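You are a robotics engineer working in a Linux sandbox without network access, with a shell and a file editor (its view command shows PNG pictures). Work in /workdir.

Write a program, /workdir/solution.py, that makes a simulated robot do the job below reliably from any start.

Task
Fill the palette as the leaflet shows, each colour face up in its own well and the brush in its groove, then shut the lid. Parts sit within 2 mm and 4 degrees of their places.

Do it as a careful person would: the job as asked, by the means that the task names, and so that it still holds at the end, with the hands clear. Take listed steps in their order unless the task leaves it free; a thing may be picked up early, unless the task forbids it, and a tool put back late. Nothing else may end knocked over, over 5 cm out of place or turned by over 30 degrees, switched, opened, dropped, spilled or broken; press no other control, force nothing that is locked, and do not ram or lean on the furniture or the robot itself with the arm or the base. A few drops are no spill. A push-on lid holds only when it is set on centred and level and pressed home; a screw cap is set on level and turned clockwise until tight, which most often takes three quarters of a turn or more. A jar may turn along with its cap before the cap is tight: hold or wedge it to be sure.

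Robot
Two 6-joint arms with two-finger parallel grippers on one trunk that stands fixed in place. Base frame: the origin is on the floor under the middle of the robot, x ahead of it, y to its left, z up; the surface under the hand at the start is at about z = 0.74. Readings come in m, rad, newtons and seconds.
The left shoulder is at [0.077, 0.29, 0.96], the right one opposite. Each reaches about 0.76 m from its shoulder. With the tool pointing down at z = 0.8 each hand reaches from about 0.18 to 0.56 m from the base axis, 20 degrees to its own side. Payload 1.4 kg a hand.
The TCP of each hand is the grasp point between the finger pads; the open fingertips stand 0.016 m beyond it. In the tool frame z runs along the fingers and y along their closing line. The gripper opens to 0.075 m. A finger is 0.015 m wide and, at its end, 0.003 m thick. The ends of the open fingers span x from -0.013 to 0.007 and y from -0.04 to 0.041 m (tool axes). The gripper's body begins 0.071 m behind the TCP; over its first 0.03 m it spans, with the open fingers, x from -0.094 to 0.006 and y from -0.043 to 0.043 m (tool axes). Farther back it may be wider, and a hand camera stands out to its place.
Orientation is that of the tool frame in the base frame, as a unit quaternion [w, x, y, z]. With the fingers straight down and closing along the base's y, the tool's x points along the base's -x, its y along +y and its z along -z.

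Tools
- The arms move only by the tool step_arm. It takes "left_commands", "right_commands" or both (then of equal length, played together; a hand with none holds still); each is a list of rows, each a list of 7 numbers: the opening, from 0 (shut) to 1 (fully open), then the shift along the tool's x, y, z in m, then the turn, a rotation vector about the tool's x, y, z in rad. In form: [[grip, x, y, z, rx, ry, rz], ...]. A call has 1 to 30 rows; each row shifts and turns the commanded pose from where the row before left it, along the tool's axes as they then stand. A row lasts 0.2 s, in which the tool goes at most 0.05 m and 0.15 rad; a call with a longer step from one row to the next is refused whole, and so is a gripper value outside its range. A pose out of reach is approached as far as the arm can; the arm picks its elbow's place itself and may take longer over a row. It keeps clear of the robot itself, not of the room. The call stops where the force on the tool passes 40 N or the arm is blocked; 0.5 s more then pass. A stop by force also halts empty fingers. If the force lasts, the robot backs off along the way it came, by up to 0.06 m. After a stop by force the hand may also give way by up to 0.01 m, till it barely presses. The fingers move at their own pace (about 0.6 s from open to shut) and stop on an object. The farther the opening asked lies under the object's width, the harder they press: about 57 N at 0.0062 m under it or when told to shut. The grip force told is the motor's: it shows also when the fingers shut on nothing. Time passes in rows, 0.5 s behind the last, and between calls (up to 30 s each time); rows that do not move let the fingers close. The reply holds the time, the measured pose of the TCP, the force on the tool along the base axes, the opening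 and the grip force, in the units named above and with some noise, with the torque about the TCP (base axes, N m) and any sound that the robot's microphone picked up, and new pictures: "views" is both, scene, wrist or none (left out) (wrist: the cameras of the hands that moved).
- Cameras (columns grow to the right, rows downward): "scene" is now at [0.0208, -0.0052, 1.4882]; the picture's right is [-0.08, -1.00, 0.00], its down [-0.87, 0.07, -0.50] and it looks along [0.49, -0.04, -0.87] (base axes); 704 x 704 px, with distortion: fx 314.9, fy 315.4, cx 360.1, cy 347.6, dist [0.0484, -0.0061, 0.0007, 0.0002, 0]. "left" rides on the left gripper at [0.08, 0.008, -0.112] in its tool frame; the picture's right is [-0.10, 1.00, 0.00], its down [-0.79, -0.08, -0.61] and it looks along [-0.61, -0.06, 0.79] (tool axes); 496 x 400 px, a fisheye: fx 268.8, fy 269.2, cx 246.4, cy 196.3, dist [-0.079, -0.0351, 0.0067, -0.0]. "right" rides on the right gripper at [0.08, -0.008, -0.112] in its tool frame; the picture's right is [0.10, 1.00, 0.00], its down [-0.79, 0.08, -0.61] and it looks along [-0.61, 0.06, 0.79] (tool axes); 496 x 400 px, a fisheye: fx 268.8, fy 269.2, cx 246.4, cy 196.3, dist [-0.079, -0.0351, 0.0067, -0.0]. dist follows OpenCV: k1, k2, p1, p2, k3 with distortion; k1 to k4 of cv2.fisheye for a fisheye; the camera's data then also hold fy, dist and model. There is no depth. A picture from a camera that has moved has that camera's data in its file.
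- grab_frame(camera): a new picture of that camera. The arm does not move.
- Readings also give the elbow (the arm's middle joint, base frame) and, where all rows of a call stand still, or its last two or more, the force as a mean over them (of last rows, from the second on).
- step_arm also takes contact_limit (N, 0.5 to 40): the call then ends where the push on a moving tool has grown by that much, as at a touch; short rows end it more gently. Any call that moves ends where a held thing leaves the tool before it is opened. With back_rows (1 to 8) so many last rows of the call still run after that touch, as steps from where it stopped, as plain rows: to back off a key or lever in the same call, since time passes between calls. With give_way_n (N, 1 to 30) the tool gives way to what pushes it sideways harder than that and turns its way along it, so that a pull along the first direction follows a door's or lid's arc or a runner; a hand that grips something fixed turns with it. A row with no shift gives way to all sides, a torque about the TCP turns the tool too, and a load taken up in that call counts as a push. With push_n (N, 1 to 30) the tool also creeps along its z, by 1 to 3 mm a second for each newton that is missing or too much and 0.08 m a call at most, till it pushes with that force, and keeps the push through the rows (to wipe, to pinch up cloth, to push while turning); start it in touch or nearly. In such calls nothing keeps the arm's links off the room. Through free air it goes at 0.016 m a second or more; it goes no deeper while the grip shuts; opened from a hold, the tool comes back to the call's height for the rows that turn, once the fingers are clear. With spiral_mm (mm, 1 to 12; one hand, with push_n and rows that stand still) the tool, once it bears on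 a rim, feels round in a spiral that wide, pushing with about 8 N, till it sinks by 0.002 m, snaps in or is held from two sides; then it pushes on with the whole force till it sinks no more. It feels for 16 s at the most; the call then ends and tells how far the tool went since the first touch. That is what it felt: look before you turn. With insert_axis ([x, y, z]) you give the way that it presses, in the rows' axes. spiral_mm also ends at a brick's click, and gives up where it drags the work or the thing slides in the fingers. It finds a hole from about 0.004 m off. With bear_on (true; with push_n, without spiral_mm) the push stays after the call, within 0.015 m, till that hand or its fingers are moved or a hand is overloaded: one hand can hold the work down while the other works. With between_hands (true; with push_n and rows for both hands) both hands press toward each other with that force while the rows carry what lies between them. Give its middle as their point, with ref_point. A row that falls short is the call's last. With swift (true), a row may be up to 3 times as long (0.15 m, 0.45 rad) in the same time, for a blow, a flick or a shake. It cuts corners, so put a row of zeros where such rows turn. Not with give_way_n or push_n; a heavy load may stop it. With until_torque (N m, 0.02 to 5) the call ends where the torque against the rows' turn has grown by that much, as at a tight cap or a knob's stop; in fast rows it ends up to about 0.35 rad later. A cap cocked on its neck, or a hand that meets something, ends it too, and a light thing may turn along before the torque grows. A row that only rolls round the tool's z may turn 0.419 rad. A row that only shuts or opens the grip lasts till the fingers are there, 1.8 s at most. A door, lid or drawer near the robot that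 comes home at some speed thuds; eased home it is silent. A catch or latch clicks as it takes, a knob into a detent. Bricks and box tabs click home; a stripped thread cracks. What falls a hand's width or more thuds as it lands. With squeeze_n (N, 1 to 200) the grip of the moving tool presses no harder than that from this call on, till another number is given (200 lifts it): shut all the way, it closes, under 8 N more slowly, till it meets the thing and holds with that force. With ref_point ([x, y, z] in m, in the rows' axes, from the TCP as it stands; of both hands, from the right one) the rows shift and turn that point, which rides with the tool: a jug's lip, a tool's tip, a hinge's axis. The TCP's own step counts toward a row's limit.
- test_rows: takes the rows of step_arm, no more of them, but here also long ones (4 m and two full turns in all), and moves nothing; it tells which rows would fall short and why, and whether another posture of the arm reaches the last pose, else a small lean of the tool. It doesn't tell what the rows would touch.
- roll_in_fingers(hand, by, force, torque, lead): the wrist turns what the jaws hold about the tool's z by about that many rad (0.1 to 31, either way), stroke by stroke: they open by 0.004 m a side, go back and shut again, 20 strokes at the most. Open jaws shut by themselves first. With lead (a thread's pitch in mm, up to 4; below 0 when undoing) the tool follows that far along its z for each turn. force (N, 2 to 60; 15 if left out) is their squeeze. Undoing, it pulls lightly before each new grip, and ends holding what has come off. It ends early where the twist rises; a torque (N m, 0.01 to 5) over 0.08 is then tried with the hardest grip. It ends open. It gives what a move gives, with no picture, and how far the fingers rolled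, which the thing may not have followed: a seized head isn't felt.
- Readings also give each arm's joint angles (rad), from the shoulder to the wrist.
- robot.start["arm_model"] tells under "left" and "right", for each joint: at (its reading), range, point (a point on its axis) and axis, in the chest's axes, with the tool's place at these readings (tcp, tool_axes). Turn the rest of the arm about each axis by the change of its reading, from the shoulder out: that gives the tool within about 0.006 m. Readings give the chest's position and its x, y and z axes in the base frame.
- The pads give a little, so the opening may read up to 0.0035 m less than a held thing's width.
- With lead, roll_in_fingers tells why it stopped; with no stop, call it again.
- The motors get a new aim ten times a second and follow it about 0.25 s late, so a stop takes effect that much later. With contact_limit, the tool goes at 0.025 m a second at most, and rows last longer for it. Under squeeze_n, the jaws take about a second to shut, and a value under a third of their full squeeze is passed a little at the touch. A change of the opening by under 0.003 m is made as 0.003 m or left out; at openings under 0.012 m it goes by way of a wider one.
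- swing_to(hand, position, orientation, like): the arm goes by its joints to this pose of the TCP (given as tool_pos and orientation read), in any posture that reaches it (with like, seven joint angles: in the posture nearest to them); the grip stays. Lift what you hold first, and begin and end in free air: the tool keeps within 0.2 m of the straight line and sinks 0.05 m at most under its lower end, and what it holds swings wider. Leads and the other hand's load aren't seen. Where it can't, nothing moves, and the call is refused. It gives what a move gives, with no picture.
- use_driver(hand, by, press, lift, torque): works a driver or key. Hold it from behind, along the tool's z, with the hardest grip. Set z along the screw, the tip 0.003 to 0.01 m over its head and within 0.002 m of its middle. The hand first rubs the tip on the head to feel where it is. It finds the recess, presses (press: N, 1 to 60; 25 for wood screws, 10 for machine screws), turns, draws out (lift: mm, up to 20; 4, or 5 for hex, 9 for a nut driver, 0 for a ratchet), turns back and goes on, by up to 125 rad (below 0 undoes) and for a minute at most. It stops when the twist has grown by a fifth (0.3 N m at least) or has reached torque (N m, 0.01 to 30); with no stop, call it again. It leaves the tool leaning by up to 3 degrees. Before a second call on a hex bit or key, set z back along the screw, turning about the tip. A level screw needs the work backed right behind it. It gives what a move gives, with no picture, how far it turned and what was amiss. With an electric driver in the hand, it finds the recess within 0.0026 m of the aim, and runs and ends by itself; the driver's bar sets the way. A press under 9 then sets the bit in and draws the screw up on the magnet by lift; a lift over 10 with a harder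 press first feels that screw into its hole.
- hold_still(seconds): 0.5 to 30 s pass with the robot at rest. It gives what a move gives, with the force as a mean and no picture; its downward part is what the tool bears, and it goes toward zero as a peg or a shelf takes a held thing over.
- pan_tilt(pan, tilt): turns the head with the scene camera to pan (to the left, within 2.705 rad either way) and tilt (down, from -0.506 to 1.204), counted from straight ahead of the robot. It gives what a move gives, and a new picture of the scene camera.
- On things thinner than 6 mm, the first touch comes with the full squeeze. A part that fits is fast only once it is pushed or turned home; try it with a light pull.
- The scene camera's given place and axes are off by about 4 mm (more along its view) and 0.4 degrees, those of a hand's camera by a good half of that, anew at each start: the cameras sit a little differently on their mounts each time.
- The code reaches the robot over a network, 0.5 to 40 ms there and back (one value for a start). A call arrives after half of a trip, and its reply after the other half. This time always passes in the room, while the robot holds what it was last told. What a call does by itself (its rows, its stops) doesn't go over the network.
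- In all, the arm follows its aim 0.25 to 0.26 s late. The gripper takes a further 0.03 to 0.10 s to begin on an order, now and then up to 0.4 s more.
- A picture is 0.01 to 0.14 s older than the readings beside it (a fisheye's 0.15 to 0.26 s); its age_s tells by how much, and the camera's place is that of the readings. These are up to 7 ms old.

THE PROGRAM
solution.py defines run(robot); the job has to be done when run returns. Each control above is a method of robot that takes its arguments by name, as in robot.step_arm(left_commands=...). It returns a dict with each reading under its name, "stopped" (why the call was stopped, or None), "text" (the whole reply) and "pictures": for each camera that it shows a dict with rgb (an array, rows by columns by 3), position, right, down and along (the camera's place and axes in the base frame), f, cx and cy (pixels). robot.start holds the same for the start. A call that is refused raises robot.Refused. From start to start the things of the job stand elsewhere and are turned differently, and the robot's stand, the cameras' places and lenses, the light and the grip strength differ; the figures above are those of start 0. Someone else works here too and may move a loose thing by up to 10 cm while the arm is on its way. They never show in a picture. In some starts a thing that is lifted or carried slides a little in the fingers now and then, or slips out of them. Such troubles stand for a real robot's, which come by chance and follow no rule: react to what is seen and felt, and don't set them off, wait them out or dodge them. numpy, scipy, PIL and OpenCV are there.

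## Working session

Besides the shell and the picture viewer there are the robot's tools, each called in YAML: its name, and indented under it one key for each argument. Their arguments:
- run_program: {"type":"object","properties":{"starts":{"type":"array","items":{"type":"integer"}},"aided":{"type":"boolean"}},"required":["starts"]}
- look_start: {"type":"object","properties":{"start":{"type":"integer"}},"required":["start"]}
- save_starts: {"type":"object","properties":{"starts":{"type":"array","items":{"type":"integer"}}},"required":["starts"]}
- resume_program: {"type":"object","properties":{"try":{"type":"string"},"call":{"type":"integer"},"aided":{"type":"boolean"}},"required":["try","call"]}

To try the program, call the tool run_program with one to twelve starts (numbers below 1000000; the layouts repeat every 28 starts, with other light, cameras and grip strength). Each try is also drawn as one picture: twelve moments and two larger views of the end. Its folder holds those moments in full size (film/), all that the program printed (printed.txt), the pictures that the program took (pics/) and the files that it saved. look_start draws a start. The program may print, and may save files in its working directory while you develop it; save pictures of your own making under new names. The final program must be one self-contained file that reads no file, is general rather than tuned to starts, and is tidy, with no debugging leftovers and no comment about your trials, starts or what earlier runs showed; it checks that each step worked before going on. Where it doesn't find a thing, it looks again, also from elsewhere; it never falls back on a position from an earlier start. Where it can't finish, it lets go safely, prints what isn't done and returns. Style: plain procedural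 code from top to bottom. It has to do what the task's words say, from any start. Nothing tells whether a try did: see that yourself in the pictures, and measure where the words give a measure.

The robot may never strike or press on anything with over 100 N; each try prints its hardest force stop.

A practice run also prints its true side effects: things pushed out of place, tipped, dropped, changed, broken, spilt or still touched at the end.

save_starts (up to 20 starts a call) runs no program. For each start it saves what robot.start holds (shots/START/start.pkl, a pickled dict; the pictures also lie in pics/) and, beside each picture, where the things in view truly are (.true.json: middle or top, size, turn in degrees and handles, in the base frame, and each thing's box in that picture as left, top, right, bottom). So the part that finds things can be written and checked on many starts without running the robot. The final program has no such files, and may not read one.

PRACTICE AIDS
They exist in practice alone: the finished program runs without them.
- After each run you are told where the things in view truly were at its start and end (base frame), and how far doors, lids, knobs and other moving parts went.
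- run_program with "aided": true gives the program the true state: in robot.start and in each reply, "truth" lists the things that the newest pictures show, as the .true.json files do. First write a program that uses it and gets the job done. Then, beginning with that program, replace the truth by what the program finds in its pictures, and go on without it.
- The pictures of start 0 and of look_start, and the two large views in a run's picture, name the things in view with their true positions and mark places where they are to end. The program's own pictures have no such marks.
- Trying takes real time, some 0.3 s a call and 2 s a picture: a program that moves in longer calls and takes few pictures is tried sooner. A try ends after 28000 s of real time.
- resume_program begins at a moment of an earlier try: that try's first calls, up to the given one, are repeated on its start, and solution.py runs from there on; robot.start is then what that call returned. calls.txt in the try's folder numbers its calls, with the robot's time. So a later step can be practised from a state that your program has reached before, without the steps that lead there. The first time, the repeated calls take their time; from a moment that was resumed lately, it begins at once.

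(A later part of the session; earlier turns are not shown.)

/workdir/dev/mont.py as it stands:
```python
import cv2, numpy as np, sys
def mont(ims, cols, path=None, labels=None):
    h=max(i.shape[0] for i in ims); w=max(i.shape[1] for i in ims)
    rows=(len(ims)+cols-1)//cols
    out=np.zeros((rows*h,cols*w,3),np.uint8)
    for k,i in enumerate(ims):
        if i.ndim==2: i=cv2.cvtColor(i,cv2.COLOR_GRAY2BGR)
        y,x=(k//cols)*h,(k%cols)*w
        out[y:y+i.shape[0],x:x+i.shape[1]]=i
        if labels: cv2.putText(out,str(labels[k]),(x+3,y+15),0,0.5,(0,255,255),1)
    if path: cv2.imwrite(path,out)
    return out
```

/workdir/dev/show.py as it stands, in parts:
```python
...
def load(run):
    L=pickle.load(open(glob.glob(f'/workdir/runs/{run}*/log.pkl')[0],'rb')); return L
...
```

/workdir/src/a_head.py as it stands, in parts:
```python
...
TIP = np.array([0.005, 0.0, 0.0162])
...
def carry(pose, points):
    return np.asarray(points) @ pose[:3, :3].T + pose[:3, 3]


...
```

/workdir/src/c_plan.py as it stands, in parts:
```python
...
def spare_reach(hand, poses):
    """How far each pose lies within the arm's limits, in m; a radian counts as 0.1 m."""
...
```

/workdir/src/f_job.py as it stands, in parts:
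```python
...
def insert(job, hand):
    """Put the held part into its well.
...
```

run_program:
  starts: [40,180,152,30,170,142,41]
  aided: true

```text
start 40: the program ran to its end; ended at 1033 s after 862 calls; force stops 0; side effects: none; picture: runs/043_start40/film.png
truly, at the start (base frame, m): palette case middle [0.511, -0.012, 0.745], turned -23.0 degrees; round colour pan middle [0.431, 0.279, 0.748], turned -92.0 degrees; round colour pan middle [0.504, -0.287, 0.748], turned -90.0 degrees; round colour pan middle [0.497, 0.209, 0.748], turned -92.0 degrees; round colour pan middle [0.428, 0.143, 0.748], turned -92.0 degrees; round colour pan middle [0.429, 0.211, 0.748], turned -92.0 degrees; round colour pan middle [0.499, 0.277, 0.748], turned -92.0 degrees; round colour pan middle [0.488, -0.237, 0.748], turned 117.0 degrees; round colour pan middle [0.496, 0.142, 0.748], turned -92.0 degrees; oblong powder pan middle [0.435, -0.39, 0.748], turned -90.0 degrees; oblong powder pan middle [0.504, -0.375, 0.748], turned -90.0 degrees; double-ended brush middle [0.434, -0.262, 0.756], turned -90.0 degrees; pressed pan tray middle [0.463, 0.21, 0.745], turned -92.0 degrees; palette lid middle [0.547, 0.071, 0.81], turned to 108.7 degrees (shut 0.0, open 108.0); pan and brush tray middle [0.47, -0.305, 0.748], turned -90.0 degrees; face cloth middle [0.496, 0.466, 0.758], its own corners [[0.594, 0.554, 0.756], [0.405, 0.555, 0.747], [0.396, 0.403, 0.747], [0.594, 0.376, 0.751]], 39% lying open
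truly, at the end (base frame, m): palette case middle [0.475, -0.032, 0.745], turned -24.0 degrees; round colour pan middle [0.406, 0.037, 0.75], turned -135.0 degrees; round colour pan middle [0.443, 0.02, 0.75], turned -16.0 degrees; round colour pan middle [0.48, 0.004, 0.75], turned -80.0 degrees; round colour pan middle [0.516, -0.012, 0.75], turned -59.0 degrees; round colour pan middle [0.39, 0.0, 0.75], turned -139.0 degrees; round colour pan middle [0.427, -0.016, 0.75], turned -169.0 degrees; round colour pan middle [0.463, -0.033, 0.75], turned 121.0 degrees; round colour pan middle [0.5, -0.048, 0.75], turned -94.0 degrees; oblong powder pan middle [0.565, -0.034, 0.75], turned -24.0 degrees; oblong powder pan middle [0.549, -0.071, 0.75], turned -24.0 degrees; double-ended brush middle [0.457, -0.071, 0.751], turned 156.0 degrees; face cloth middle [0.496, 0.466, 0.758], its own corners [[0.594, 0.554, 0.756], [0.405, 0.555, 0.747], [0.396, 0.403, 0.747], [0.594, 0.376, 0.751]], 39% lying open; face cloth tray middle [0.495, 0.465, 0.76], turned -90.0 degrees; pan and brush tray middle [0.47, -0.305, 0.748], turned -90.0 degrees; pressed pan tray middle [0.463, 0.21, 0.745], turned -92.0 degrees
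truly, parts that move: palette lid turns from 0 (shut) to 108 (open) degrees: 108.7 at the start, -0 to 110 on the way, -0 at the end

start 180: the program ran to its end; ended at 1129 s after 890 calls; force stops 0; side effects: none; picture: runs/043_start180/film.png
truly, at the start (base frame, m): palette case middle [0.511, -0.012, 0.745], turned -23.0 degrees; round colour pan middle [0.431, 0.279, 0.748], turned -92.0 degrees; round colour pan middle [0.504, -0.287, 0.748], turned -90.0 degrees; round colour pan middle [0.497, 0.209, 0.748], turned -92.0 degrees; round colour pan middle [0.428, 0.143, 0.748], turned -92.0 degrees; round colour pan middle [0.429, 0.211, 0.748], turned -92.0 degrees; round colour pan middle [0.499, 0.277, 0.748], turned -92.0 degrees; round colour pan middle [0.488, -0.237, 0.748], turned 117.0 degrees; round colour pan middle [0.496, 0.142, 0.748], turned -92.0 degrees; oblong powder pan middle [0.435, -0.39, 0.748], turned -90.0 degrees; oblong powder pan middle [0.504, -0.375, 0.748], turned -90.0 degrees; double-ended brush middle [0.434, -0.262, 0.756], turned -90.0 degrees; pressed pan tray middle [0.463, 0.21, 0.745], turned -92.0 degrees; palette lid middle [0.547, 0.071, 0.81], turned to 108.7 degrees (shut 0.0, open 108.0); pan and brush tray middle [0.47, -0.305, 0.748], turned -90.0 degrees; face cloth middle [0.496, 0.466, 0.758], its own corners [[0.594, 0.554, 0.756], [0.405, 0.555, 0.747], [0.396, 0.403, 0.747], [0.594, 0.376, 0.751]], 39% lying open
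truly, at the end (base frame, m): palette case middle [0.477, -0.031, 0.745], turned -24.0 degrees; round colour pan middle [0.408, 0.038, 0.75], turned -164.0 degrees; round colour pan middle [0.444, 0.022, 0.75], turned -13.0 degrees; round colour pan middle [0.48, 0.006, 0.75], turned 32.0 degrees; round colour pan middle [0.518, -0.012, 0.75], turned 10.0 degrees; round colour pan middle [0.391, 0.001, 0.75], turned -148.0 degrees; round colour pan middle [0.428, -0.015, 0.75], turned -112.0 degrees; round colour pan middle [0.465, -0.031, 0.75], turned 113.0 degrees; round colour pan middle [0.501, -0.048, 0.75], turned -43.0 degrees; oblong powder pan middle [0.567, -0.032, 0.75], turned -24.0 degrees; oblong powder pan middle [0.55, -0.069, 0.75], turned -24.0 degrees; double-ended brush middle [0.462, -0.069, 0.751], turned 157.0 degrees; face cloth middle [0.496, 0.466, 0.758], its own corners [[0.594, 0.554, 0.756], [0.405, 0.555, 0.747], [0.396, 0.403, 0.747], [0.594, 0.376, 0.751]], 39% lying open; face cloth tray middle [0.495, 0.465, 0.76], turned -90.0 degrees; pan and brush tray middle [0.47, -0.305, 0.748], turned -90.0 degrees; pressed pan tray middle [0.463, 0.21, 0.745], turned -92.0 degrees
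truly, parts that move: palette lid turns from 0 (shut) to 108 (open) degrees: 108.7 at the start, -0 to 110 on the way, -0 at the end

start 152: the program ran to its end; ended at 1061 s after 888 calls; force stops 0; side effects: none; picture: runs/043_start152/film.png
truly, at the start (base frame, m): palette case middle [0.511, -0.012, 0.745], turned -23.0 degrees; round colour pan middle [0.431, 0.279, 0.748], turned -92.0 degrees; round colour pan middle [0.504, -0.287, 0.748], turned -90.0 degrees; round colour pan middle [0.497, 0.209, 0.748], turned -92.0 degrees; round colour pan middle [0.428, 0.143, 0.748], turned -92.0 degrees; round colour pan middle [0.429, 0.211, 0.748], turned -92.0 degrees; round colour pan middle [0.499, 0.277, 0.748], turned -92.0 degrees; round colour pan middle [0.488, -0.237, 0.748], turned 117.0 degrees; round colour pan middle [0.496, 0.142, 0.748], turned -92.0 degrees; oblong powder pan middle [0.435, -0.39, 0.748], turned -90.0 degrees; oblong powder pan middle [0.504, -0.375, 0.748], turned -90.0 degrees; double-ended brush middle [0.434, -0.262, 0.756], turned -90.0 degrees; pressed pan tray middle [0.463, 0.21, 0.745], turned -92.0 degrees; palette lid middle [0.547, 0.071, 0.81], turned to 108.7 degrees (shut 0.0, open 108.0); pan and brush tray middle [0.47, -0.305, 0.748], turned -90.0 degrees; face cloth middle [0.496, 0.466, 0.758], its own corners [[0.594, 0.554, 0.756], [0.405, 0.555, 0.747], [0.396, 0.403, 0.747], [0.594, 0.376, 0.751]], 39% lying open
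truly, at the end (base frame, m): palette case middle [0.476, -0.031, 0.745], turned -24.0 degrees; round colour pan middle [0.407, 0.038, 0.75], turned 155.0 degrees; round colour pan middle [0.444, 0.022, 0.75], turned -24.0 degrees; round colour pan middle [0.479, 0.005, 0.75], turned -167.0 degrees; round colour pan middle [0.516, -0.01, 0.75], turned 44.0 degrees; round colour pan middle [0.39, 0.002, 0.75], turned -139.0 degrees; round colour pan middle [0.427, -0.015, 0.75], turned -121.0 degrees; round colour pan middle [0.463, -0.031, 0.75], turned 102.0 degrees; round colour pan middle [0.5, -0.047, 0.75], turned -91.0 degrees; oblong powder pan middle [0.565, -0.032, 0.75], turned -23.0 degrees; oblong powder pan middle [0.549, -0.069, 0.75], turned -24.0 degrees; double-ended brush middle [0.46, -0.069, 0.751], turned 157.0 degrees; face cloth middle [0.496, 0.466, 0.758], its own corners [[0.594, 0.554, 0.756], [0.405, 0.555, 0.747], [0.396, 0.403, 0.747], [0.594, 0.376, 0.751]], 39% lying open; face cloth tray middle [0.495, 0.465, 0.76], turned -90.0 degrees; pan and brush tray middle [0.47, -0.305, 0.748], turned -90.0 degrees; pressed pan tray middle [0.463, 0.21, 0.745], turned -92.0 degrees
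truly, parts that move: palette lid turns from 0 (shut) to 108 (open) degrees: 108.7 at the start, 0 to 110 on the way, -0 at the end

start 30: the program ran to its end; ended at 1124 s after 917 calls; force stops 0; side effects: none; picture: runs/043_start30/film.png
truly, at the start (base frame, m): palette case middle [0.478, 0.01, 0.745], turned -3.0 degrees; round colour pan middle [0.459, 0.268, 0.748], turned -83.0 degrees; round colour pan middle [0.546, -0.293, 0.748], turned -98.0 degrees; round colour pan middle [0.535, 0.21, 0.748], turned -83.0 degrees; round colour pan middle [0.476, 0.134, 0.748], turned -83.0 degrees; round colour pan middle [0.467, 0.201, 0.748], turned -83.0 degrees; round colour pan middle [0.526, 0.277, 0.748], turned -83.0 degrees; round colour pan middle [0.569, -0.229, 0.748], turned 58.0 degrees; round colour pan middle [0.543, 0.142, 0.748], turned -83.0 degrees; oblong powder pan middle [0.464, -0.386, 0.748], turned -98.0 degrees; oblong powder pan middle [0.534, -0.38, 0.748], turned -98.0 degrees; double-ended brush middle [0.48, -0.259, 0.756], turned -98.0 degrees; palette lid middle [0.482, 0.102, 0.81], turned to 108.7 degrees (shut 0.0, open 108.0); pressed pan tray middle [0.501, 0.205, 0.745], turned -83.0 degrees; pan and brush tray middle [0.51, -0.306, 0.748], turned -98.0 degrees; face cloth middle [0.546, 0.466, 0.758], its own corners [[0.644, 0.554, 0.756], [0.455, 0.555, 0.747], [0.446, 0.403, 0.747], [0.644, 0.376, 0.751]], 39% lying open
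truly, at the end (base frame, m): palette case middle [0.448, -0.017, 0.745], turned -2.0 degrees; round colour pan middle [0.358, 0.021, 0.75], turned -114.0 degrees; round colour pan middle [0.399, 0.02, 0.75], turned -14.0 degrees; round colour pan middle [0.438, 0.018, 0.75], turned 172.0 degrees; round colour pan middle [0.478, 0.017, 0.75], turned 98.0 degrees; round colour pan middle [0.357, -0.018, 0.75], turned -65.0 degrees; round colour pan middle [0.397, -0.02, 0.75], turned -154.0 degrees; round colour pan middle [0.437, -0.022, 0.75], turned 44.0 degrees; round colour pan middle [0.477, -0.023, 0.75], turned 45.0 degrees; oblong powder pan middle [0.532, 0.014, 0.75], turned -3.0 degrees; oblong powder pan middle [0.53, -0.025, 0.75], turned 178.0 degrees; double-ended brush middle [0.448, -0.059, 0.751], turned -2.0 degrees; face cloth middle [0.546, 0.466, 0.758], its own corners [[0.644, 0.554, 0.756], [0.455, 0.555, 0.747], [0.446, 0.403, 0.747], [0.644, 0.376, 0.751]], 39% lying open; face cloth tray middle [0.545, 0.465, 0.76], turned -90.0 degrees; pan and brush tray middle [0.51, -0.306, 0.748], turned -98.0 degrees; pressed pan tray middle [0.501, 0.205, 0.745], turned -83.0 degrees
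truly, parts that move: palette lid turns from 0 (shut) to 108 (open) degrees: 108.7 at the start, -0 to 109.7 on the way, -0 at the end

start 170: the program ran to its end; ended at 1127 s after 935 calls; force stops 0; side effects: none; picture: runs/043_start170/film.png
truly, at the start (base frame, m): palette case middle [0.478, 0.01, 0.745], turned -3.0 degrees; round colour pan middle [0.459, 0.268, 0.748], turned -83.0 degrees; round colour pan middle [0.546, -0.293, 0.748], turned -98.0 degrees; round colour pan middle [0.535, 0.21, 0.748], turned -83.0 degrees; round colour pan middle [0.476, 0.134, 0.748], turned -83.0 degrees; round colour pan middle [0.467, 0.201, 0.748], turned -83.0 degrees; round colour pan middle [0.526, 0.277, 0.748], turned -83.0 degrees; round colour pan middle [0.569, -0.229, 0.748], turned 58.0 degrees; round colour pan middle [0.543, 0.142, 0.748], turned -83.0 degrees; oblong powder pan middle [0.464, -0.386, 0.748], turned -98.0 degrees; oblong powder pan middle [0.534, -0.38, 0.748], turned -98.0 degrees; double-ended brush middle [0.48, -0.259, 0.756], turned -98.0 degrees; palette lid middle [0.482, 0.102, 0.81], turned to 108.7 degrees (shut 0.0, open 108.0); pressed pan tray middle [0.501, 0.205, 0.745], turned -83.0 degrees; pan and brush tray middle [0.51, -0.306, 0.748], turned -98.0 degrees; face cloth middle [0.546, 0.466, 0.758], its own corners [[0.644, 0.554, 0.756], [0.455, 0.555, 0.747], [0.446, 0.403, 0.747], [0.644, 0.376, 0.751]], 39% lying open
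truly, at the end (base frame, m): palette case middle [0.441, -0.008, 0.745], turned -3.0 degrees; round colour pan middle [0.351, 0.031, 0.75], turned -125.0 degrees; round colour pan middle [0.391, 0.03, 0.75], turned -15.0 degrees; round colour pan middle [0.431, 0.028, 0.75], turned 95.0 degrees; round colour pan middle [0.471, 0.026, 0.75], turned 98.0 degrees; round colour pan middle [0.349, -0.009, 0.75], turned -125.0 degrees; round colour pan middle [0.39, -0.011, 0.75], turned -164.0 degrees; round colour pan middle [0.43, -0.012, 0.75], turned 45.0 degrees; round colour pan middle [0.47, -0.015, 0.75], turned 54.0 degrees; oblong powder pan middle [0.525, 0.023, 0.75], turned -3.0 degrees; oblong powder pan middle [0.524, -0.016, 0.75], turned -2.0 degrees; double-ended brush middle [0.441, -0.05, 0.751], turned 178.0 degrees; face cloth middle [0.546, 0.466, 0.758], its own corners [[0.644, 0.554, 0.756], [0.455, 0.555, 0.747], [0.446, 0.403, 0.747], [0.644, 0.376, 0.751]], 39% lying open; face cloth tray middle [0.545, 0.465, 0.76], turned -90.0 degrees; pan and brush tray middle [0.51, -0.306, 0.748], turned -98.0 degrees; pressed pan tray middle [0.501, 0.205, 0.745], turned -83.0 degrees
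truly, parts that move: palette lid turns from 0 (shut) to 108 (open) degrees: 108.7 at the start, -0 to 109.9 on the way, -0 at the end

start 142: the program ran to its end; ended at 1070 s after 868 calls; force stops 0; side effects: none; picture: runs/043_start142/film.png
truly, at the start (base frame, m): palette case middle [0.478, 0.01, 0.745], turned -3.0 degrees; round colour pan middle [0.459, 0.268, 0.748], turned -83.0 degrees; round colour pan middle [0.546, -0.293, 0.748], turned -98.0 degrees; round colour pan middle [0.535, 0.21, 0.748], turned -83.0 degrees; round colour pan middle [0.476, 0.134, 0.748], turned -83.0 degrees; round colour pan middle [0.467, 0.201, 0.748], turned -83.0 degrees; round colour pan middle [0.526, 0.277, 0.748], turned -83.0 degrees; round colour pan middle [0.569, -0.229, 0.748], turned 58.0 degrees; round colour pan middle [0.543, 0.142, 0.748], turned -83.0 degrees; oblong powder pan middle [0.464, -0.386, 0.748], turned -98.0 degrees; oblong powder pan middle [0.534, -0.38, 0.748], turned -98.0 degrees; double-ended brush middle [0.48, -0.259, 0.756], turned -98.0 degrees; palette lid middle [0.482, 0.102, 0.81], turned to 108.7 degrees (shut 0.0, open 108.0); pressed pan tray middle [0.501, 0.205, 0.745], turned -83.0 degrees; pan and brush tray middle [0.51, -0.306, 0.748], turned -98.0 degrees
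truly, at the end (base frame, m): palette case middle [0.449, -0.019, 0.745], turned -3.0 degrees; round colour pan middle [0.359, 0.02, 0.75], turned -137.0 degrees; round colour pan middle [0.399, 0.019, 0.75], turned -11.0 degrees; round colour pan middle [0.439, 0.017, 0.75], turned 105.0 degrees; round colour pan middle [0.479, 0.015, 0.75], turned -124.0 degrees; round colour pan middle [0.357, -0.02, 0.75], turned -120.0 degrees; round colour pan middle [0.397, -0.021, 0.75], turned -112.0 degrees; round colour pan middle [0.437, -0.023, 0.75], turned 43.0 degrees; round colour pan middle [0.477, -0.025, 0.75], turned -83.0 degrees; oblong powder pan middle [0.533, 0.013, 0.75], turned -3.0 degrees; oblong powder pan middle [0.531, -0.027, 0.75], turned 178.0 degrees; double-ended brush middle [0.448, -0.061, 0.751], turned -2.0 degrees; face cloth middle [0.546, 0.466, 0.758], its own corners [[0.644, 0.554, 0.756], [0.455, 0.555, 0.747], [0.446, 0.403, 0.747], [0.644, 0.376, 0.751]], 39% lying open; face cloth tray middle [0.545, 0.465, 0.76], turned -90.0 degrees; pan and brush tray middle [0.51, -0.306, 0.748], turned -98.0 degrees; pressed pan tray middle [0.501, 0.205, 0.745], turned -83.0 degrees
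truly, parts that move: palette lid turns from 0 (shut) to 108 (open) degrees: 108.7 at the start, -0 to 110 on the way, -0 at the end

start 41: the program ran to its end; ended at 1511 s after 1198 calls; force stops 0; side effects: none; picture: runs/043_start41/film.png
truly, at the start (base frame, m): palette case middle [0.587, -0.06, 0.745], turned 176.0 degrees; round colour pan middle [0.48, 0.247, 0.748], turned -93.0 degrees; round colour pan middle [0.537, -0.34, 0.748], turned -85.0 degrees; round colour pan middle [0.544, 0.176, 0.748], turned -93.0 degrees; round colour pan middle [0.473, 0.112, 0.748], turned -93.0 degrees; round colour pan middle [0.477, 0.18, 0.748], turned -93.0 degrees; round colour pan middle [0.548, 0.244, 0.748], turned -93.0 degrees; round colour pan middle [0.519, -0.265, 0.748], turned -16.0 degrees; round colour pan middle [0.541, 0.109, 0.748], turned -93.0 degrees; oblong powder pan middle [0.478, -0.449, 0.748], turned -85.0 degrees; oblong powder pan middle [0.545, -0.428, 0.748], turned -85.0 degrees; double-ended brush middle [0.465, -0.322, 0.756], turned -85.0 degrees; palette lid middle [0.58, -0.151, 0.81], turned to 108.7 degrees (shut 0.0, open 108.0); pan and brush tray middle [0.505, -0.361, 0.748], turned -85.0 degrees; face cloth middle [0.546, 0.416, 0.758], its own corners [[0.644, 0.504, 0.756], [0.455, 0.505, 0.747], [0.446, 0.353, 0.747], [0.644, 0.326, 0.751]], 39% lying open; face cloth tray middle [0.545, 0.415, 0.76], turned -90.0 degrees
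truly, at the end (base frame, m): palette case middle [0.547, -0.063, 0.745], turned 175.0 degrees; round colour pan middle [0.634, -0.106, 0.75], turned -131.0 degrees; round colour pan middle [0.594, -0.103, 0.75], turned -104.0 degrees; round colour pan middle [0.555, -0.099, 0.75], turned -172.0 degrees; round colour pan middle [0.515, -0.096, 0.75], turned -106.0 degrees; round colour pan middle [0.638, -0.065, 0.75], turned -118.0 degrees; round colour pan middle [0.599, -0.062, 0.75], turned -172.0 degrees; round colour pan middle [0.558, -0.059, 0.75], turned 7.0 degrees; round colour pan middle [0.518, -0.056, 0.75], turned -85.0 degrees; oblong powder pan middle [0.462, -0.09, 0.75], turned -5.0 degrees; oblong powder pan middle [0.465, -0.051, 0.75], turned -5.0 degrees; double-ended brush middle [0.552, -0.021, 0.751], turned 176.0 degrees; pan and brush tray middle [0.504, -0.361, 0.748], turned -84.0 degrees; face cloth middle [0.546, 0.416, 0.758], its own corners [[0.644, 0.504, 0.756], [0.455, 0.505, 0.747], [0.446, 0.353, 0.747], [0.644, 0.326, 0.751]], 39% lying open; face cloth tray middle [0.545, 0.415, 0.76], turned -90.0 degrees; pressed pan tray middle [0.51, 0.178, 0.745], turned -93.0 degrees
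truly, parts that move: palette lid turns from 0 (shut) to 108 (open) degrees: 108.7 at the start, -0 to 110 on the way, -0 at the end
```

```bash
cd /workdir; for r in runs/043*; do echo "$r picks $(grep -c '== ' $r/dev.txt)"; grep -E "BAD GRIP|SETTLE STOP|STOPPED HIGH|NO ROUTE|NO TOUCH|SLIPPED|infeasible|no plan|MOVED|NOT IN|pulls|hardest|  ! " $r/dev.txt | grep -v "click" | cut -c1-130; grep "== " $r/dev.txt | awk '{print $3}' | uniq -c | awk '{printf "%s:%s ",$2,$1}'; echo; done; grep -B8 -A2 "BAD GRIP" runs/042_start237/dev.txt | cut -c1-160; cat dev/t_jump.py | head -30
```

```text
runs/043_start142 picks 14
#8 hardest 15.2 ['purple', 'green']
#8 pulls [14.7 26.1 11.5 85.9 11.4]
#15 hardest 8.2 ['purple', 'brown']
#18 STOPPED HIGH 12.9 [-3.1  5.  10.5] [ -0.5   8.5 -24.5]
#18 SETTLE STOP None [-0.004  0.011 -0.018]
#28 pick infeasible
#29 hardest 8.2 ['brown']
purple:4 red:1 orange:1 pink:1 brown:1 blue:1 teal:1 green:1 yellow:1 cream:1 brush:1 
runs/043_start152 picks 13
#8 hardest 13.7 ['purple', 'brown', 'green']
#8 pulls [13.  20.5  7.7 86.   9.3]
#15 hardest 6.3 ['purple', 'brown', 'blue']
purple:2 red:2 orange:1 pink:1 brown:1 blue:1 teal:1 green:1 yellow:1 cream:1 brush:1 
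runs/043_start170 picks 14
#8 hardest 14.9 ['purple', 'green']
#8 pulls [14.4 29.4 11.4 86.2 13.6]
#15 hardest 9.8 ['purple', 'brown']
#19 SETTLE STOP None [-0.019  0.012 -0.   ]
purple:3 red:1 orange:1 pink:1 brown:2 blue:1 teal:1 green:1 yellow:1 cream:1 brush:1 
runs/043_start180 picks 14
#8 hardest 14.6 ['purple', 'red', 'brown', 'green']
#8 pulls [12.9 20.8  8.1 35.1  9.5]
#15 hardest 6.8 ['purple', 'brown', 'blue']
#103 STOPPED HIGH 3.7 [ 0.7 -0.9  5.5] [-1.6 -2.8 -9. ]
purple:2 red:2 orange:1 pink:1 brown:2 blue:1 teal:1 green:1 yellow:1 cream:1 brush:1 
runs/043_start30 picks 14
#8 hardest 15.3 ['purple', 'brown', 'green']
#8 pulls [14.6 82.4 12.6 86.4 12.2]
#15 hardest 9.0 ['purple', 'brown']
#18 STOPPED HIGH 4.0 [-1.4  2.5  4.5] [-1.6 -1.6 -9.6]
#25 STOPPED HIGH 3.1 [-4.5 -1.3 11.4] [-0.6 -0.2 -8.7]
#93 STOPPED HIGH 3.6 [4.7 0.7 0.6] [-0.5  1.4 -7.4]
#100 STOPPED HIGH 5.3 [-3.1 -1.1  8.3] [ 0.6  0.8 -9.5]
purple:2 red:2 orange:1 pink:1 brown:2 blue:1 teal:1 green:1 yellow:1 cream:1 brush:1 
runs/043_start40 picks 13
#8 hardest 12.1 ['purple', 'brown', 'green']
#8 pulls [12.7 15.7  6.7 32.3  8.6]
#15 hardest 5.2 ['purple', 'brown', 'blue']
purple:2 red:2 orange:1 pink:1 brown:1 blue:1 teal:1 green:1 yellow:1 cream:1 brush:1 
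runs/043_start41 picks 20
#8 hardest 24.3 ['purple', 'brown']
#8 pulls [13.6 17.4 14.3 22.1 16.3]
#15 hardest 13.2 ['purple', 'brown']
#38 watch 0.51 0.24 MOVED [ 0.623 -0.134] 164.0
#41 hardest 13.4 ['purple', 'brown']
#130 BAD GRIP 0.0
#173 STOPPED HIGH 3.4 [-2.3 -1.5  7.1] [ -1.9  -1.1 -10.2]
#211 BAD GRIP 0.0309
#216 BAD GRIP 0.0308
#221 STOPPED HIGH 4.0 [ 6.5 -1.7  2.7] [ 0.4 -1.1 -8.1]
purple:2 red:2 orange:1 pink:2 brown:2 blue:1 teal:2 green:4 yellow:1 cream:1 brush:2 
#14 hardest 18.8
#15 head purple 0.94 [0.484 0.114]
#15 == purple right turn 0.0 lean 35  [9.7 0.  7. ]
#16 spot purple 0.96
#16 skew [-11.25 0.48 -1.05 | 1.0 1.8 0.0] aim [ 0.48  0.11  0.79  0.35  0.61 -0.  ]
#18 touch [-5.26 -1.39 2.23 | 0.6 -0.7 -0.0] F 1.3 cmd [ -2.9  -1.1 -10.2]
#19 round [1.8 0.5 4.1] [5, 10]
#20 round [ 0.4 -0.2  0.2] [10, 2]
#21 BAD GRIP 0.0
#21 restated [-1.86 -0.48 -1.19 | 0.0 0.1 -0.0] joints 0.012
#22 head purple 1.05 [0.496 0.12 ]
--
#139 seated? blue 1.00 [-1.43 -0.36 -1.00 | -0.3 0.1 -0.0] pinned [-0.45 -0.1 ] TRUTH [ 0. -1. -1.] tilt 0
#139 restated [-0.39 -3.20 0.82 | 0.1 0.2 -0.0] joints 0.010
#140 head teal 0.93 [0.558 0.248]
#140 == teal left turn 0.0 lean 5 stop [17.4  0.3  2.1]
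#141 spot teal 0.95
#141 skew [13.29 -6.43 -7.53 | 3.1 -1.8 0.0] aim [ 0.56  0.25  0.79 -1.92 -0.09  0.  ]
#143 touch [-2.63 -0.11 2.58 | 1.0 2.3 -0.0] F 3.1 cmd [-0.8  0.2 -9.3]
#144 round [0.6 0.6 0.6] [4, 6]
#145 BAD GRIP 0.0
#145 restated [-0.35 -0.19 0.10 | 0.0 -0.1 -0.0] joints 0.002
#146 head teal 1.03 [0.56  0.248]
import pickle,glob,numpy as np
R=[]
for f in sorted(glob.glob('/workdir/runs/0[34][0-9]_*/log.pkl')):
    if f.split('/')[-2][:3] not in ('033','035','041'): continue
    C=[e for e in pickle.load(open(f,'rb')) if e['kind']=='call']
    for a,b in zip(C,C[1:]):
        if 'squeeze_n' in b['options']:
            R.append([(a['cmd']-a['read'])[2,3]*1000,(b['read']-a['read'])[2,3]*1000,b['op']*1000,int(f.split('/')[-2][:3])])
R=np.array(R)
for lo,hi in ((-20,-4),(-4,-2),(-2,0),(0,1),(1,2),(2,3),(3,4),(4,6),(6,20)):
    m=(R[:,0]>=lo)&(R[:,0]<hi)
    if m.any(): print(lo,hi,m.sum(),np.percentile(R[m,1],[0,10,50,90,100]).round(1),'missed',(R[m,2]<3).sum())
for r in (33,35,41): m=R[:,3]==r; print(r,m.sum(),(R[m,1]>1.5).sum(),(R[m,1]<-1.5).sum())
```

```bash
cd /workdir; grep -E "^#(1[5-9]|2[0-9]|3[0-1]) " runs/043_start142/dev.txt | grep -v "head\|restated\|^#15   " | cut -c1-150; echo; grep -E "^#(1[5-9]|2[0-4]) " runs/043_start170/dev.txt | grep -v "head\|restated"| cut -c1-150;  python dev/show.py 043_start142 "[17,18,21,22]" 1; cp view/a.png view/b.png;  python dev/show.py 043_start170 "[17,18,19,21]" 1
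```

```text
#15 hardest 8.2 ['purple', 'brown']
#16 == purple left turn 0.0 lean 35  [13.6  6.9  3.2]
#17 spot purple 0.97
#17 skew [10.94 -2.45 0.33 | 1.5 -0.1 0.0] aim [ 0.48  0.15  0.79 -1.57  0.61  0.  ]
#18 STOPPED HIGH 12.9 [-3.1  5.  10.5] [ -0.5   8.5 -24.5]
#18 SETTLE STOP None [-0.004  0.011 -0.018]
#19 == purple left turn 0.0 lean 5 stop [17.3  9.7  3.2]
#20 spot purple 0.97
#20 skew [-5.98 -10.30 -1.11 | -0.6 -1.5 0.0] aim [ 0.48  0.18  0.79  0.17 -0.09 -0.  ]
#22 touch [-0.26 -0.47 0.17 | 0.1 0.2 0.0] F 1.6 cmd [-1.9 -3.  -6.5]
#23 round [ 1.4 -1.7  2.1] [6, 10]
#24 round [-0.4 -0.7 -0.4] [10, 2]
#25 shut 0.0305 [0.02 0.00 0.83 | 0.0 -1.0 0.0] range -0.0
#25 spot cost 3.1 0.1 1.7 right
#25 set down at [ 0.33  0.18  0.74 -0.   -0.1   0.  ]
#27 == purple right turn 0.0 lean 30  [4.9 0.1 3.2]
#28 spot purple 0.35
#28 skew [41.15 44.68 -1.22 | -0.1 -0.5 -0.0] aim [0.34 0.19 0.79 0.35 0.52 0.  ]
#28 pick infeasible
#29 hardest 8.2 ['brown']
#29 == purple left turn 0.0 lean 20  [8.6 0.  3.2]
#30 spot purple 0.97
#30 skew [-1.96 -7.05 -1.74 | -1.0 -2.3 0.0] aim [0.38 0.28 0.79 0.7  0.35 0.  ]

#15 hardest 9.8 ['purple', 'brown']
#16 == purple left turn 0.0 lean 40 stop [18.  10.   3.2]
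#17 spot purple 0.96
#17 skew [13.93 -7.06 -0.77 | 1.8 -0.2 -0.0] aim [ 0.48  0.15  0.79 -1.57  0.7   0.  ]
#19 touch [-4.84 0.14 1.24 | -0.1 0.3 0.0] F 9.1 cmd [ -4.3   4.8 -25.8]
#19 SETTLE STOP None [-0.019  0.012 -0.   ]
#20 == purple left turn 0.0 lean 40 stop [23.3 15.2  3.2]
#21 spot purple 0.96
#21 skew [12.37 -6.49 -1.65 | 1.8 -0.4 -0.0] aim [ 0.48  0.16  0.79 -1.57  0.7   0.  ]
#23 touch [-3.33 0.09 1.08 | -0.3 -0.4 0.0] F 4.3 cmd [-2.   0.7 -9.4]
#24 round [0.1 0.8 2.4] [5, 10]
```

View /workdir/view/b.png

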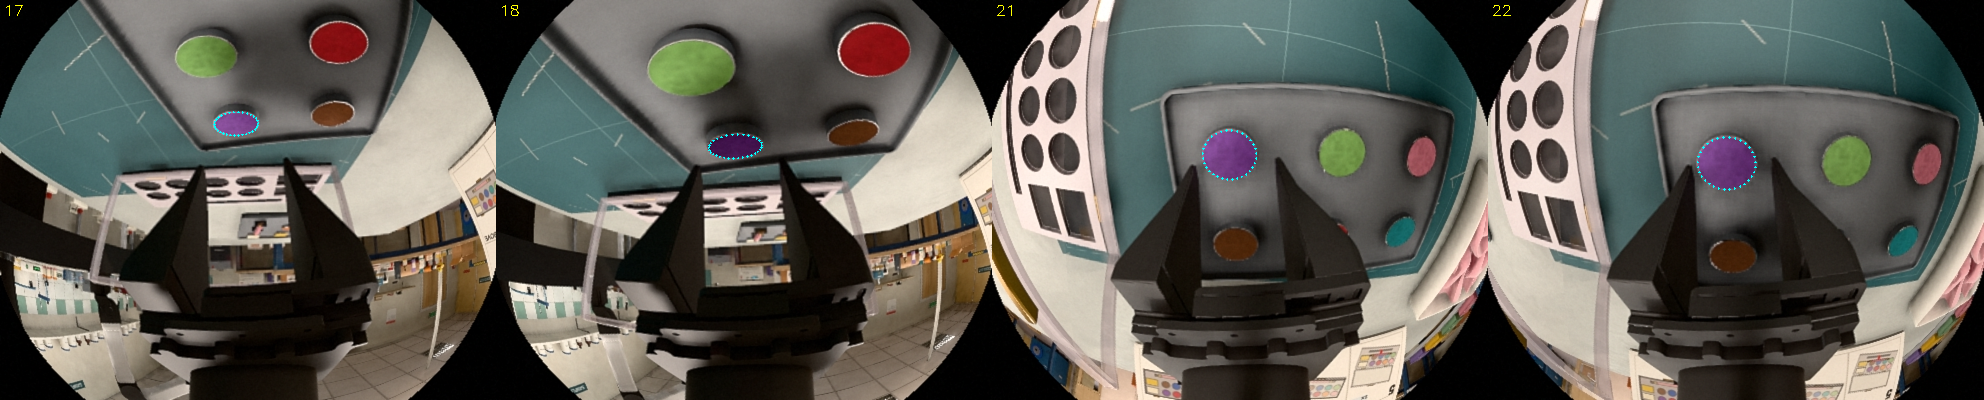

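View /workdir/view/a.png

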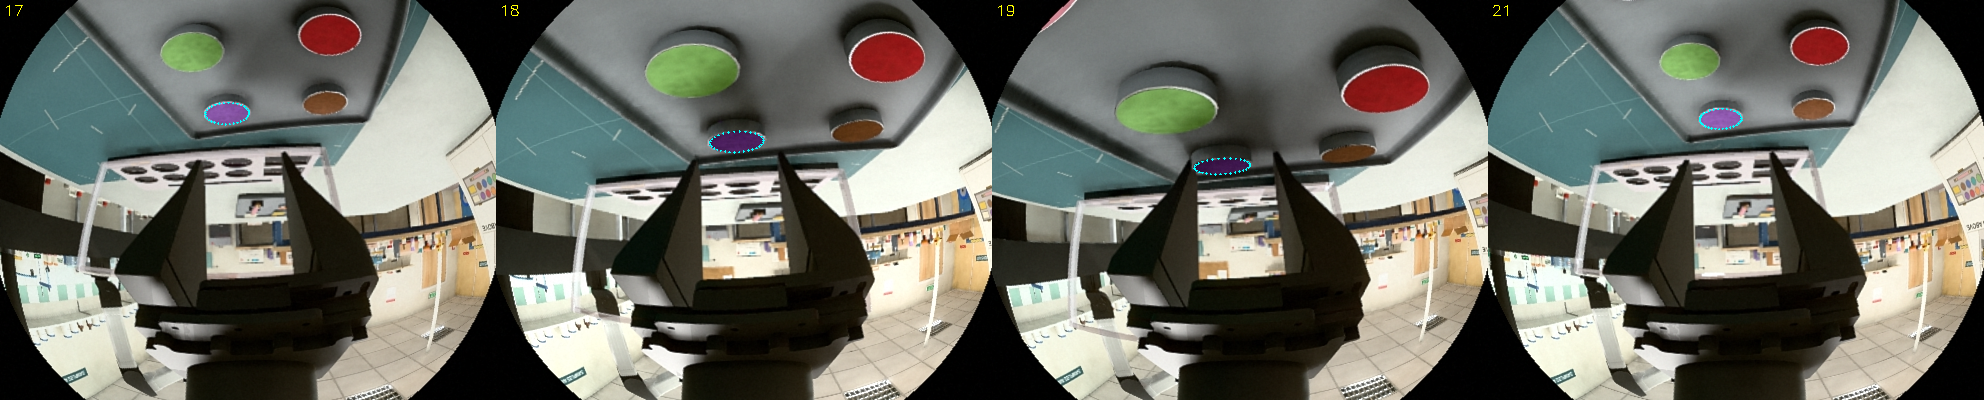

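```bash
cd /workdir; cat > dev/t_calls.py <<'E'
import sys; sys.path.insert(0,'/workdir/dev')
from show import *
import re
L=load(sys.argv[1]); a,b=int(sys.argv[2]),int(sys.argv[3]); on=False
H={'left':SimpleNamespace(shoulder=np.array([0.06,0.3,0.96])),'right':SimpleNamespace(shoulder=np.array([0.06,-0.3,0.96]))}
for e in L:
    if e['kind']=='view':
        on = a<=e['n']<b
        if on: print('view',e['n'])
    if on and e['kind']=='call':
        h=H[e['hand']]; j=re.search(e['hand']+r'_joint angles: (.*)',e['text']); 
        print((carry(e['read'],TIP)*1000).round(1),'cmd-read',((carry(e['cmd'],TIP)-carry(e['read'],TIP))*1000).round(1),np.degrees(Rotation.from_matrix(e['cmd'][:3,:3]@e['read'][:3,:3].T).as_rotvec()).round(1),'F',e['F'].round(),'spare %.0f'%(1000*spare_reach(h,e['cmd'][None])[0]),j.group(1) if j else '')
E
python dev/t_calls.py 043_start170 17 20 | head -36; python dev/t_calls.py 043_start142 17 19 | head -24
```

```text
view 17
[479.1 134.4 768.9] cmd-read [-1.5  0.6 -1.6] [ 0.3  0.3 -0.2] F [-5.  2.  1.] spare 74 [0.201, 0.747, 0.0, 1.66, 0.538, 0.888, -1.311]
[479.2 131.2 767.9] cmd-read [-2.8  0.8 -3.6] [ 0.4  0.4 -0. ] F [-0.  1.  0.] spare 75 [0.209, 0.749, 0.0, 1.662, 0.527, 0.89, -1.302]
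[477.  129.8 763.9] cmd-read [-1.9  0.3 -2.6] [ 0.4  0.2 -0.1] F [-0.  1.  0.] spare 76 [0.213, 0.754, 0.0, 1.672, 0.513, 0.89, -1.297]
[476.5 128.3 761.9] cmd-read [-1.4  0.9 -3.6] [ 0.4  0.3 -0. ] F [-3.  1.  2.] spare 76 [0.216, 0.757, 0.0, 1.676, 0.501, 0.89, -1.292]
[476.7 128.5 761.7] cmd-read [-1.3  0.5 -5.9] [ 0.4  0.3 -0. ] F [-4.  1.  3.] spare 76 [0.216, 0.757, 0.0, 1.676, 0.501, 0.888, -1.293]
[476.6 128.1 761.7] cmd-read [-1.   0.6 -8.3] [ 0.5  0.2 -0. ] F [-2.  1.  4.] spare 76 [0.216, 0.759, 0.0, 1.676, 0.499, 0.887, -1.292]
[476.3 126.8 761.3] cmd-read [ -0.4   1.9 -10.3] [ 1.1  0.1 -0.1] F [-1.  1.  4.] spare 76 [0.215, 0.763, 0.0, 1.674, 0.499, 0.878, -1.292]
[476.3 126.9 761. ] cmd-read [ -0.    2.6 -12.2] [ 1.2 -0.1 -0. ] F [-1.  1.  5.] spare 76 [0.215, 0.764, 0.0, 1.674, 0.499, 0.874, -1.293]
[475.8 125.9 760. ] cmd-read [  1.    4.2 -13.2] [ 1.7 -0.3 -0.1] F [-3.  2.  6.] spare 76 [0.213, 0.768, 0.0, 1.674, 0.497, 0.866, -1.293]
[475.6 125.8 758.8] cmd-read [  2.    5.6 -13.3] [ 2.1 -0.6 -0.1] F [-4.  2.  5.] spare 75 [0.209, 0.773, 0.0, 1.67, 0.499, 0.857, -1.293]
[475.6 125.8 758.8] cmd-read [  2.    5.6 -13.3] [ 2.1 -0.6 -0.1] F [-4.  2.  4.] spare 75 [0.209, 0.773, 0.0, 1.67, 0.499, 0.857, -1.293]
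view 18
[478.3 121.5 754.1] cmd-read [ -0.5   8.1 -27.1] [ 4.3 -0.5  0. ] F [-2.  2.  8.] spare 76 [0.202, 0.796, 0.0, 1.669, 0.468, 0.819, -1.293]
[481.8 124.1 744.6] cmd-read [ -4.    5.5 -20.6] [ 3.3  0.1 -0.1] F [-3.  4. 10.] spare 76 [0.204, 0.82, 0.0, 1.663, 0.443, 0.838, -1.292]
[481.8 124.  744.4] cmd-read [ -4.1   5.6 -23.3] [ 3.3  0.1 -0.1] F [-2.  3.  9.] spare 76 [0.204, 0.82, 0.0, 1.663, 0.442, 0.838, -1.292]
[482.  123.9 744.2] cmd-read [ -4.3   5.6 -26.1] [ 3.3 -0.  -0.3] F [-3.  3.  9.] spare 76 [0.204, 0.82, 0.0, 1.663, 0.44, 0.84, -1.29]
[482.  123.9 744.3] cmd-read [ -4.3   5.6 -26.2] [ 3.3 -0.  -0.3] F [-3.  3.  9.] spare 76 [0.204, 0.82, 0.0, 1.663, 0.44, 0.84, -1.29]
view 19
[482.2 123.2 744.9] cmd-read [ -0.9   3.1 -21.2] [ 2.4 -0.2 -0.4] F [-2.  3.  7.] spare 77 [0.209, 0.82, 0.0, 1.653, 0.456, 0.852, -1.283]
[482.5 123.7 745. ] cmd-read [ -5.4   6.3 -20.3] [ 3.   0.1 -0.2] F [1. 2. 6.] spare 76 [0.22, 0.813, 0.0, 1.66, 0.45, 0.88, -1.286]
[482.2 124.  745.6] cmd-read [ -8.1   8.7 -20. ] [ 3.3  0.8 -0.1] F [2. 1. 6.] spare 76 [0.218, 0.805, 0.0, 1.677, 0.431, 0.878, -1.288]
[482.7 125.  746.1] cmd-read [-11.6  10.4 -20.1] [ 3.4  1.6 -0.1] F [ 2. -1.  6.] spare 75 [0.216, 0.794, 0.0, 1.696, 0.408, 0.878, -1.293]
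[482.7 125.7 746.4] cmd-read [-14.6  11.7 -20.2] [3.5 2.3 0.1] F [ 2. -1.  6.] spare 75 [0.215, 0.787, 0.0, 1.712, 0.391, 0.876, -1.299]
[482.5 125.7 747. ] cmd-read [-17.5  13.3 -20.8] [3.7 3.2 0.3] F [ 3. -0.  5.] spare 74 [0.215, 0.777, 0.0, 1.731, 0.368, 0.876, -1.304]
[482.5 126.  746.9] cmd-read [-20.4  14.5 -21. ] [3.9 3.8 0.4] F [ 3. -1.  5.] spare 74 [0.213, 0.771, 0.0, 1.745, 0.354, 0.874, -1.309]
[481.9 125.4 746.8] cmd-read [-1.1  3.3 -5.5] [1.5 0.4 0.3] F [-3.  0.  2.] spare 76 [0.227, 0.803, 0.0, 1.656, 0.468, 0.908, -1.299]
[478.2 146.2 758.8] cmd-read [2.6 2.5 3.5] [ 0.9 -0.7  0.1] F [ 0. -0. -1.] spare 71 [0.183, 0.773, 0.0, 1.649, 0.56, 0.906, -1.349]
[251.7 449.7 929.5] cmd-read [-1.8  0.3  0.5] [0.1 0.  0.3] F [-3. -2. -2.] spare 35 [-0.637, 0.084, 0.0, 1.874, 1.183, 1.569, -0.14]
view 17
[478.1 134.1 770.8] cmd-read [-1.3 -0.5 -2. ] [ 0.2  0.2 -0.1] F [ 5.  0. -2.] spare 77 [0.237, 0.742, 0.0, 1.63, 0.583, 0.977, -1.288]
[478.1 130.7 769.4] cmd-read [-1.6 -0.2 -3.6] [ 0.4  0.3 -0.1] F [-1.  1.  0.] spare 78 [0.244, 0.745, 0.0, 1.632, 0.571, 0.979, -1.281]
[478.3 129.2 766.4] cmd-read [-2.1  0.3 -3.6] [ 0.4  0.4 -0.1] F [1. 0. 1.] spare 78 [0.248, 0.752, 0.0, 1.634, 0.56, 0.979, -1.278]
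[477.7 129.6 763.1] cmd-read [-1.9 -0.  -3.3] [ 0.3  0.3 -0.1] F [0. 0. 1.] spare 78 [0.248, 0.759, 0.0, 1.635, 0.552, 0.979, -1.278]
[477.6 129.3 762.7] cmd-read [-1.9 -0.1 -5.5] [ 0.3  0.3 -0.1] F [1. 1. 3.] spare 78 [0.248, 0.759, 0.0, 1.637, 0.55, 0.977, -1.278]
[477.7 129.2 762.4] cmd-read [-1.9 -0.2 -7.5] [ 0.3  0.3 -0.1] F [-0.  0.  3.] spare 78 [0.248, 0.759, 0.0, 1.637, 0.548, 0.977, -1.278]
[478.1 129.  762.1] cmd-read [-2.4 -0.1 -9.3] [ 0.7  0.3 -0.1] F [0. 2. 4.] spare 78 [0.246, 0.761, 0.0, 1.641, 0.543, 0.972, -1.278]
[478.1 127.  762.2] cmd-read [ -2.6   2.  -11.3] [ 1.2  0.5 -0. ] F [0. 2. 6.] spare 78 [0.248, 0.761, 0.0, 1.642, 0.538, 0.965, -1.276]
[478.  126.9 761.7] cmd-read [ -2.8   3.4 -12.9] [1.4 0.4 0. ] F [-1.  1.  4.] spare 78 [0.246, 0.761, 0.0, 1.644, 0.532, 0.96, -1.276]
[477.6 127.2 761. ] cmd-read [ -2.6   4.4 -13.9] [ 1.8  0.3 -0.1] F [0. 1. 4.] spare 77 [0.243, 0.763, 0.0, 1.646, 0.531, 0.955, -1.276]
[477.6 127.2 761. ] cmd-read [ -2.6   4.4 -13.9] [ 1.8  0.3 -0.1] F [-0.  1.  4.] spare 77 [0.243, 0.763, 0.0, 1.646, 0.531, 0.955, -1.276]
view 18
[476.8 120.6 757.3] cmd-read [ -2.7   9.  -29.8] [ 4.4 -0.2  0.1] F [-2.  5. 10.] spare 78 [0.239, 0.778, 0.0, 1.653, 0.504, 0.906, -1.274]
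[476.4 119.  756.7] cmd-read [ -2.4  10.6 -32.3] [ 5.3 -0.4  0.1] F [-3.  5. 10.] spare 78 [0.236, 0.784, 0.0, 1.651, 0.501, 0.89, -1.274]
[475.  116.4 760.9] cmd-read [ -0.5   4.7 -12. ] [ 4.  -0.9 -0.3] F [2. 3. 4.] spare 80 [0.251, 0.773, 0.0, 1.641, 0.522, 0.915, -1.253]
[477.8 117.3 763.8] cmd-read [ -2.4   9.7 -20.3] [ 5.2 -0.6 -0.1] F [-2.  4.  9.] spare 81 [0.267, 0.757, 0.0, 1.644, 0.517, 0.965, -1.244]
[478.4 117.4 764.2] cmd-read [ -4.   12.6 -23.7] [ 5.2 -0.3 -0.2] F [5. 2. 8.] spare 80 [0.267, 0.754, 0.0, 1.649, 0.51, 0.967, -1.243]
[479.1 119.7 763.4] cmd-read [ -5.9  13.3 -25.9] [ 5.2 -0.  -0.3] F [0. 3. 9.] spare 79 [0.262, 0.752, 0.0, 1.658, 0.499, 0.967, -1.246]
[478.4 121.8 771.3] cmd-read [-1.3  0.2 -0.6] [ 0.8  0.  -0.3] F [-0.  1. -0.] spare 82 [0.29, 0.737, 0.0, 1.625, 0.562, 1.045, -1.236]
[474.3 140.3 787.4] cmd-read [2.8 1.7 4.3] [ 0.1 -0.7  0. ] F [ 2. -1. -2.] spare 77 [0.253, 0.695, 0.0, 1.621, 0.649, 1.044, -1.286]
[250.  448.5 930.5] cmd-read [-0.1  1.5 -0.5] [-0.   0.1  0. ] F [-1. -0. -1.] spare 35 [-0.635, 0.073, 0.0, 1.88, 1.185, 1.571, -0.136]
```

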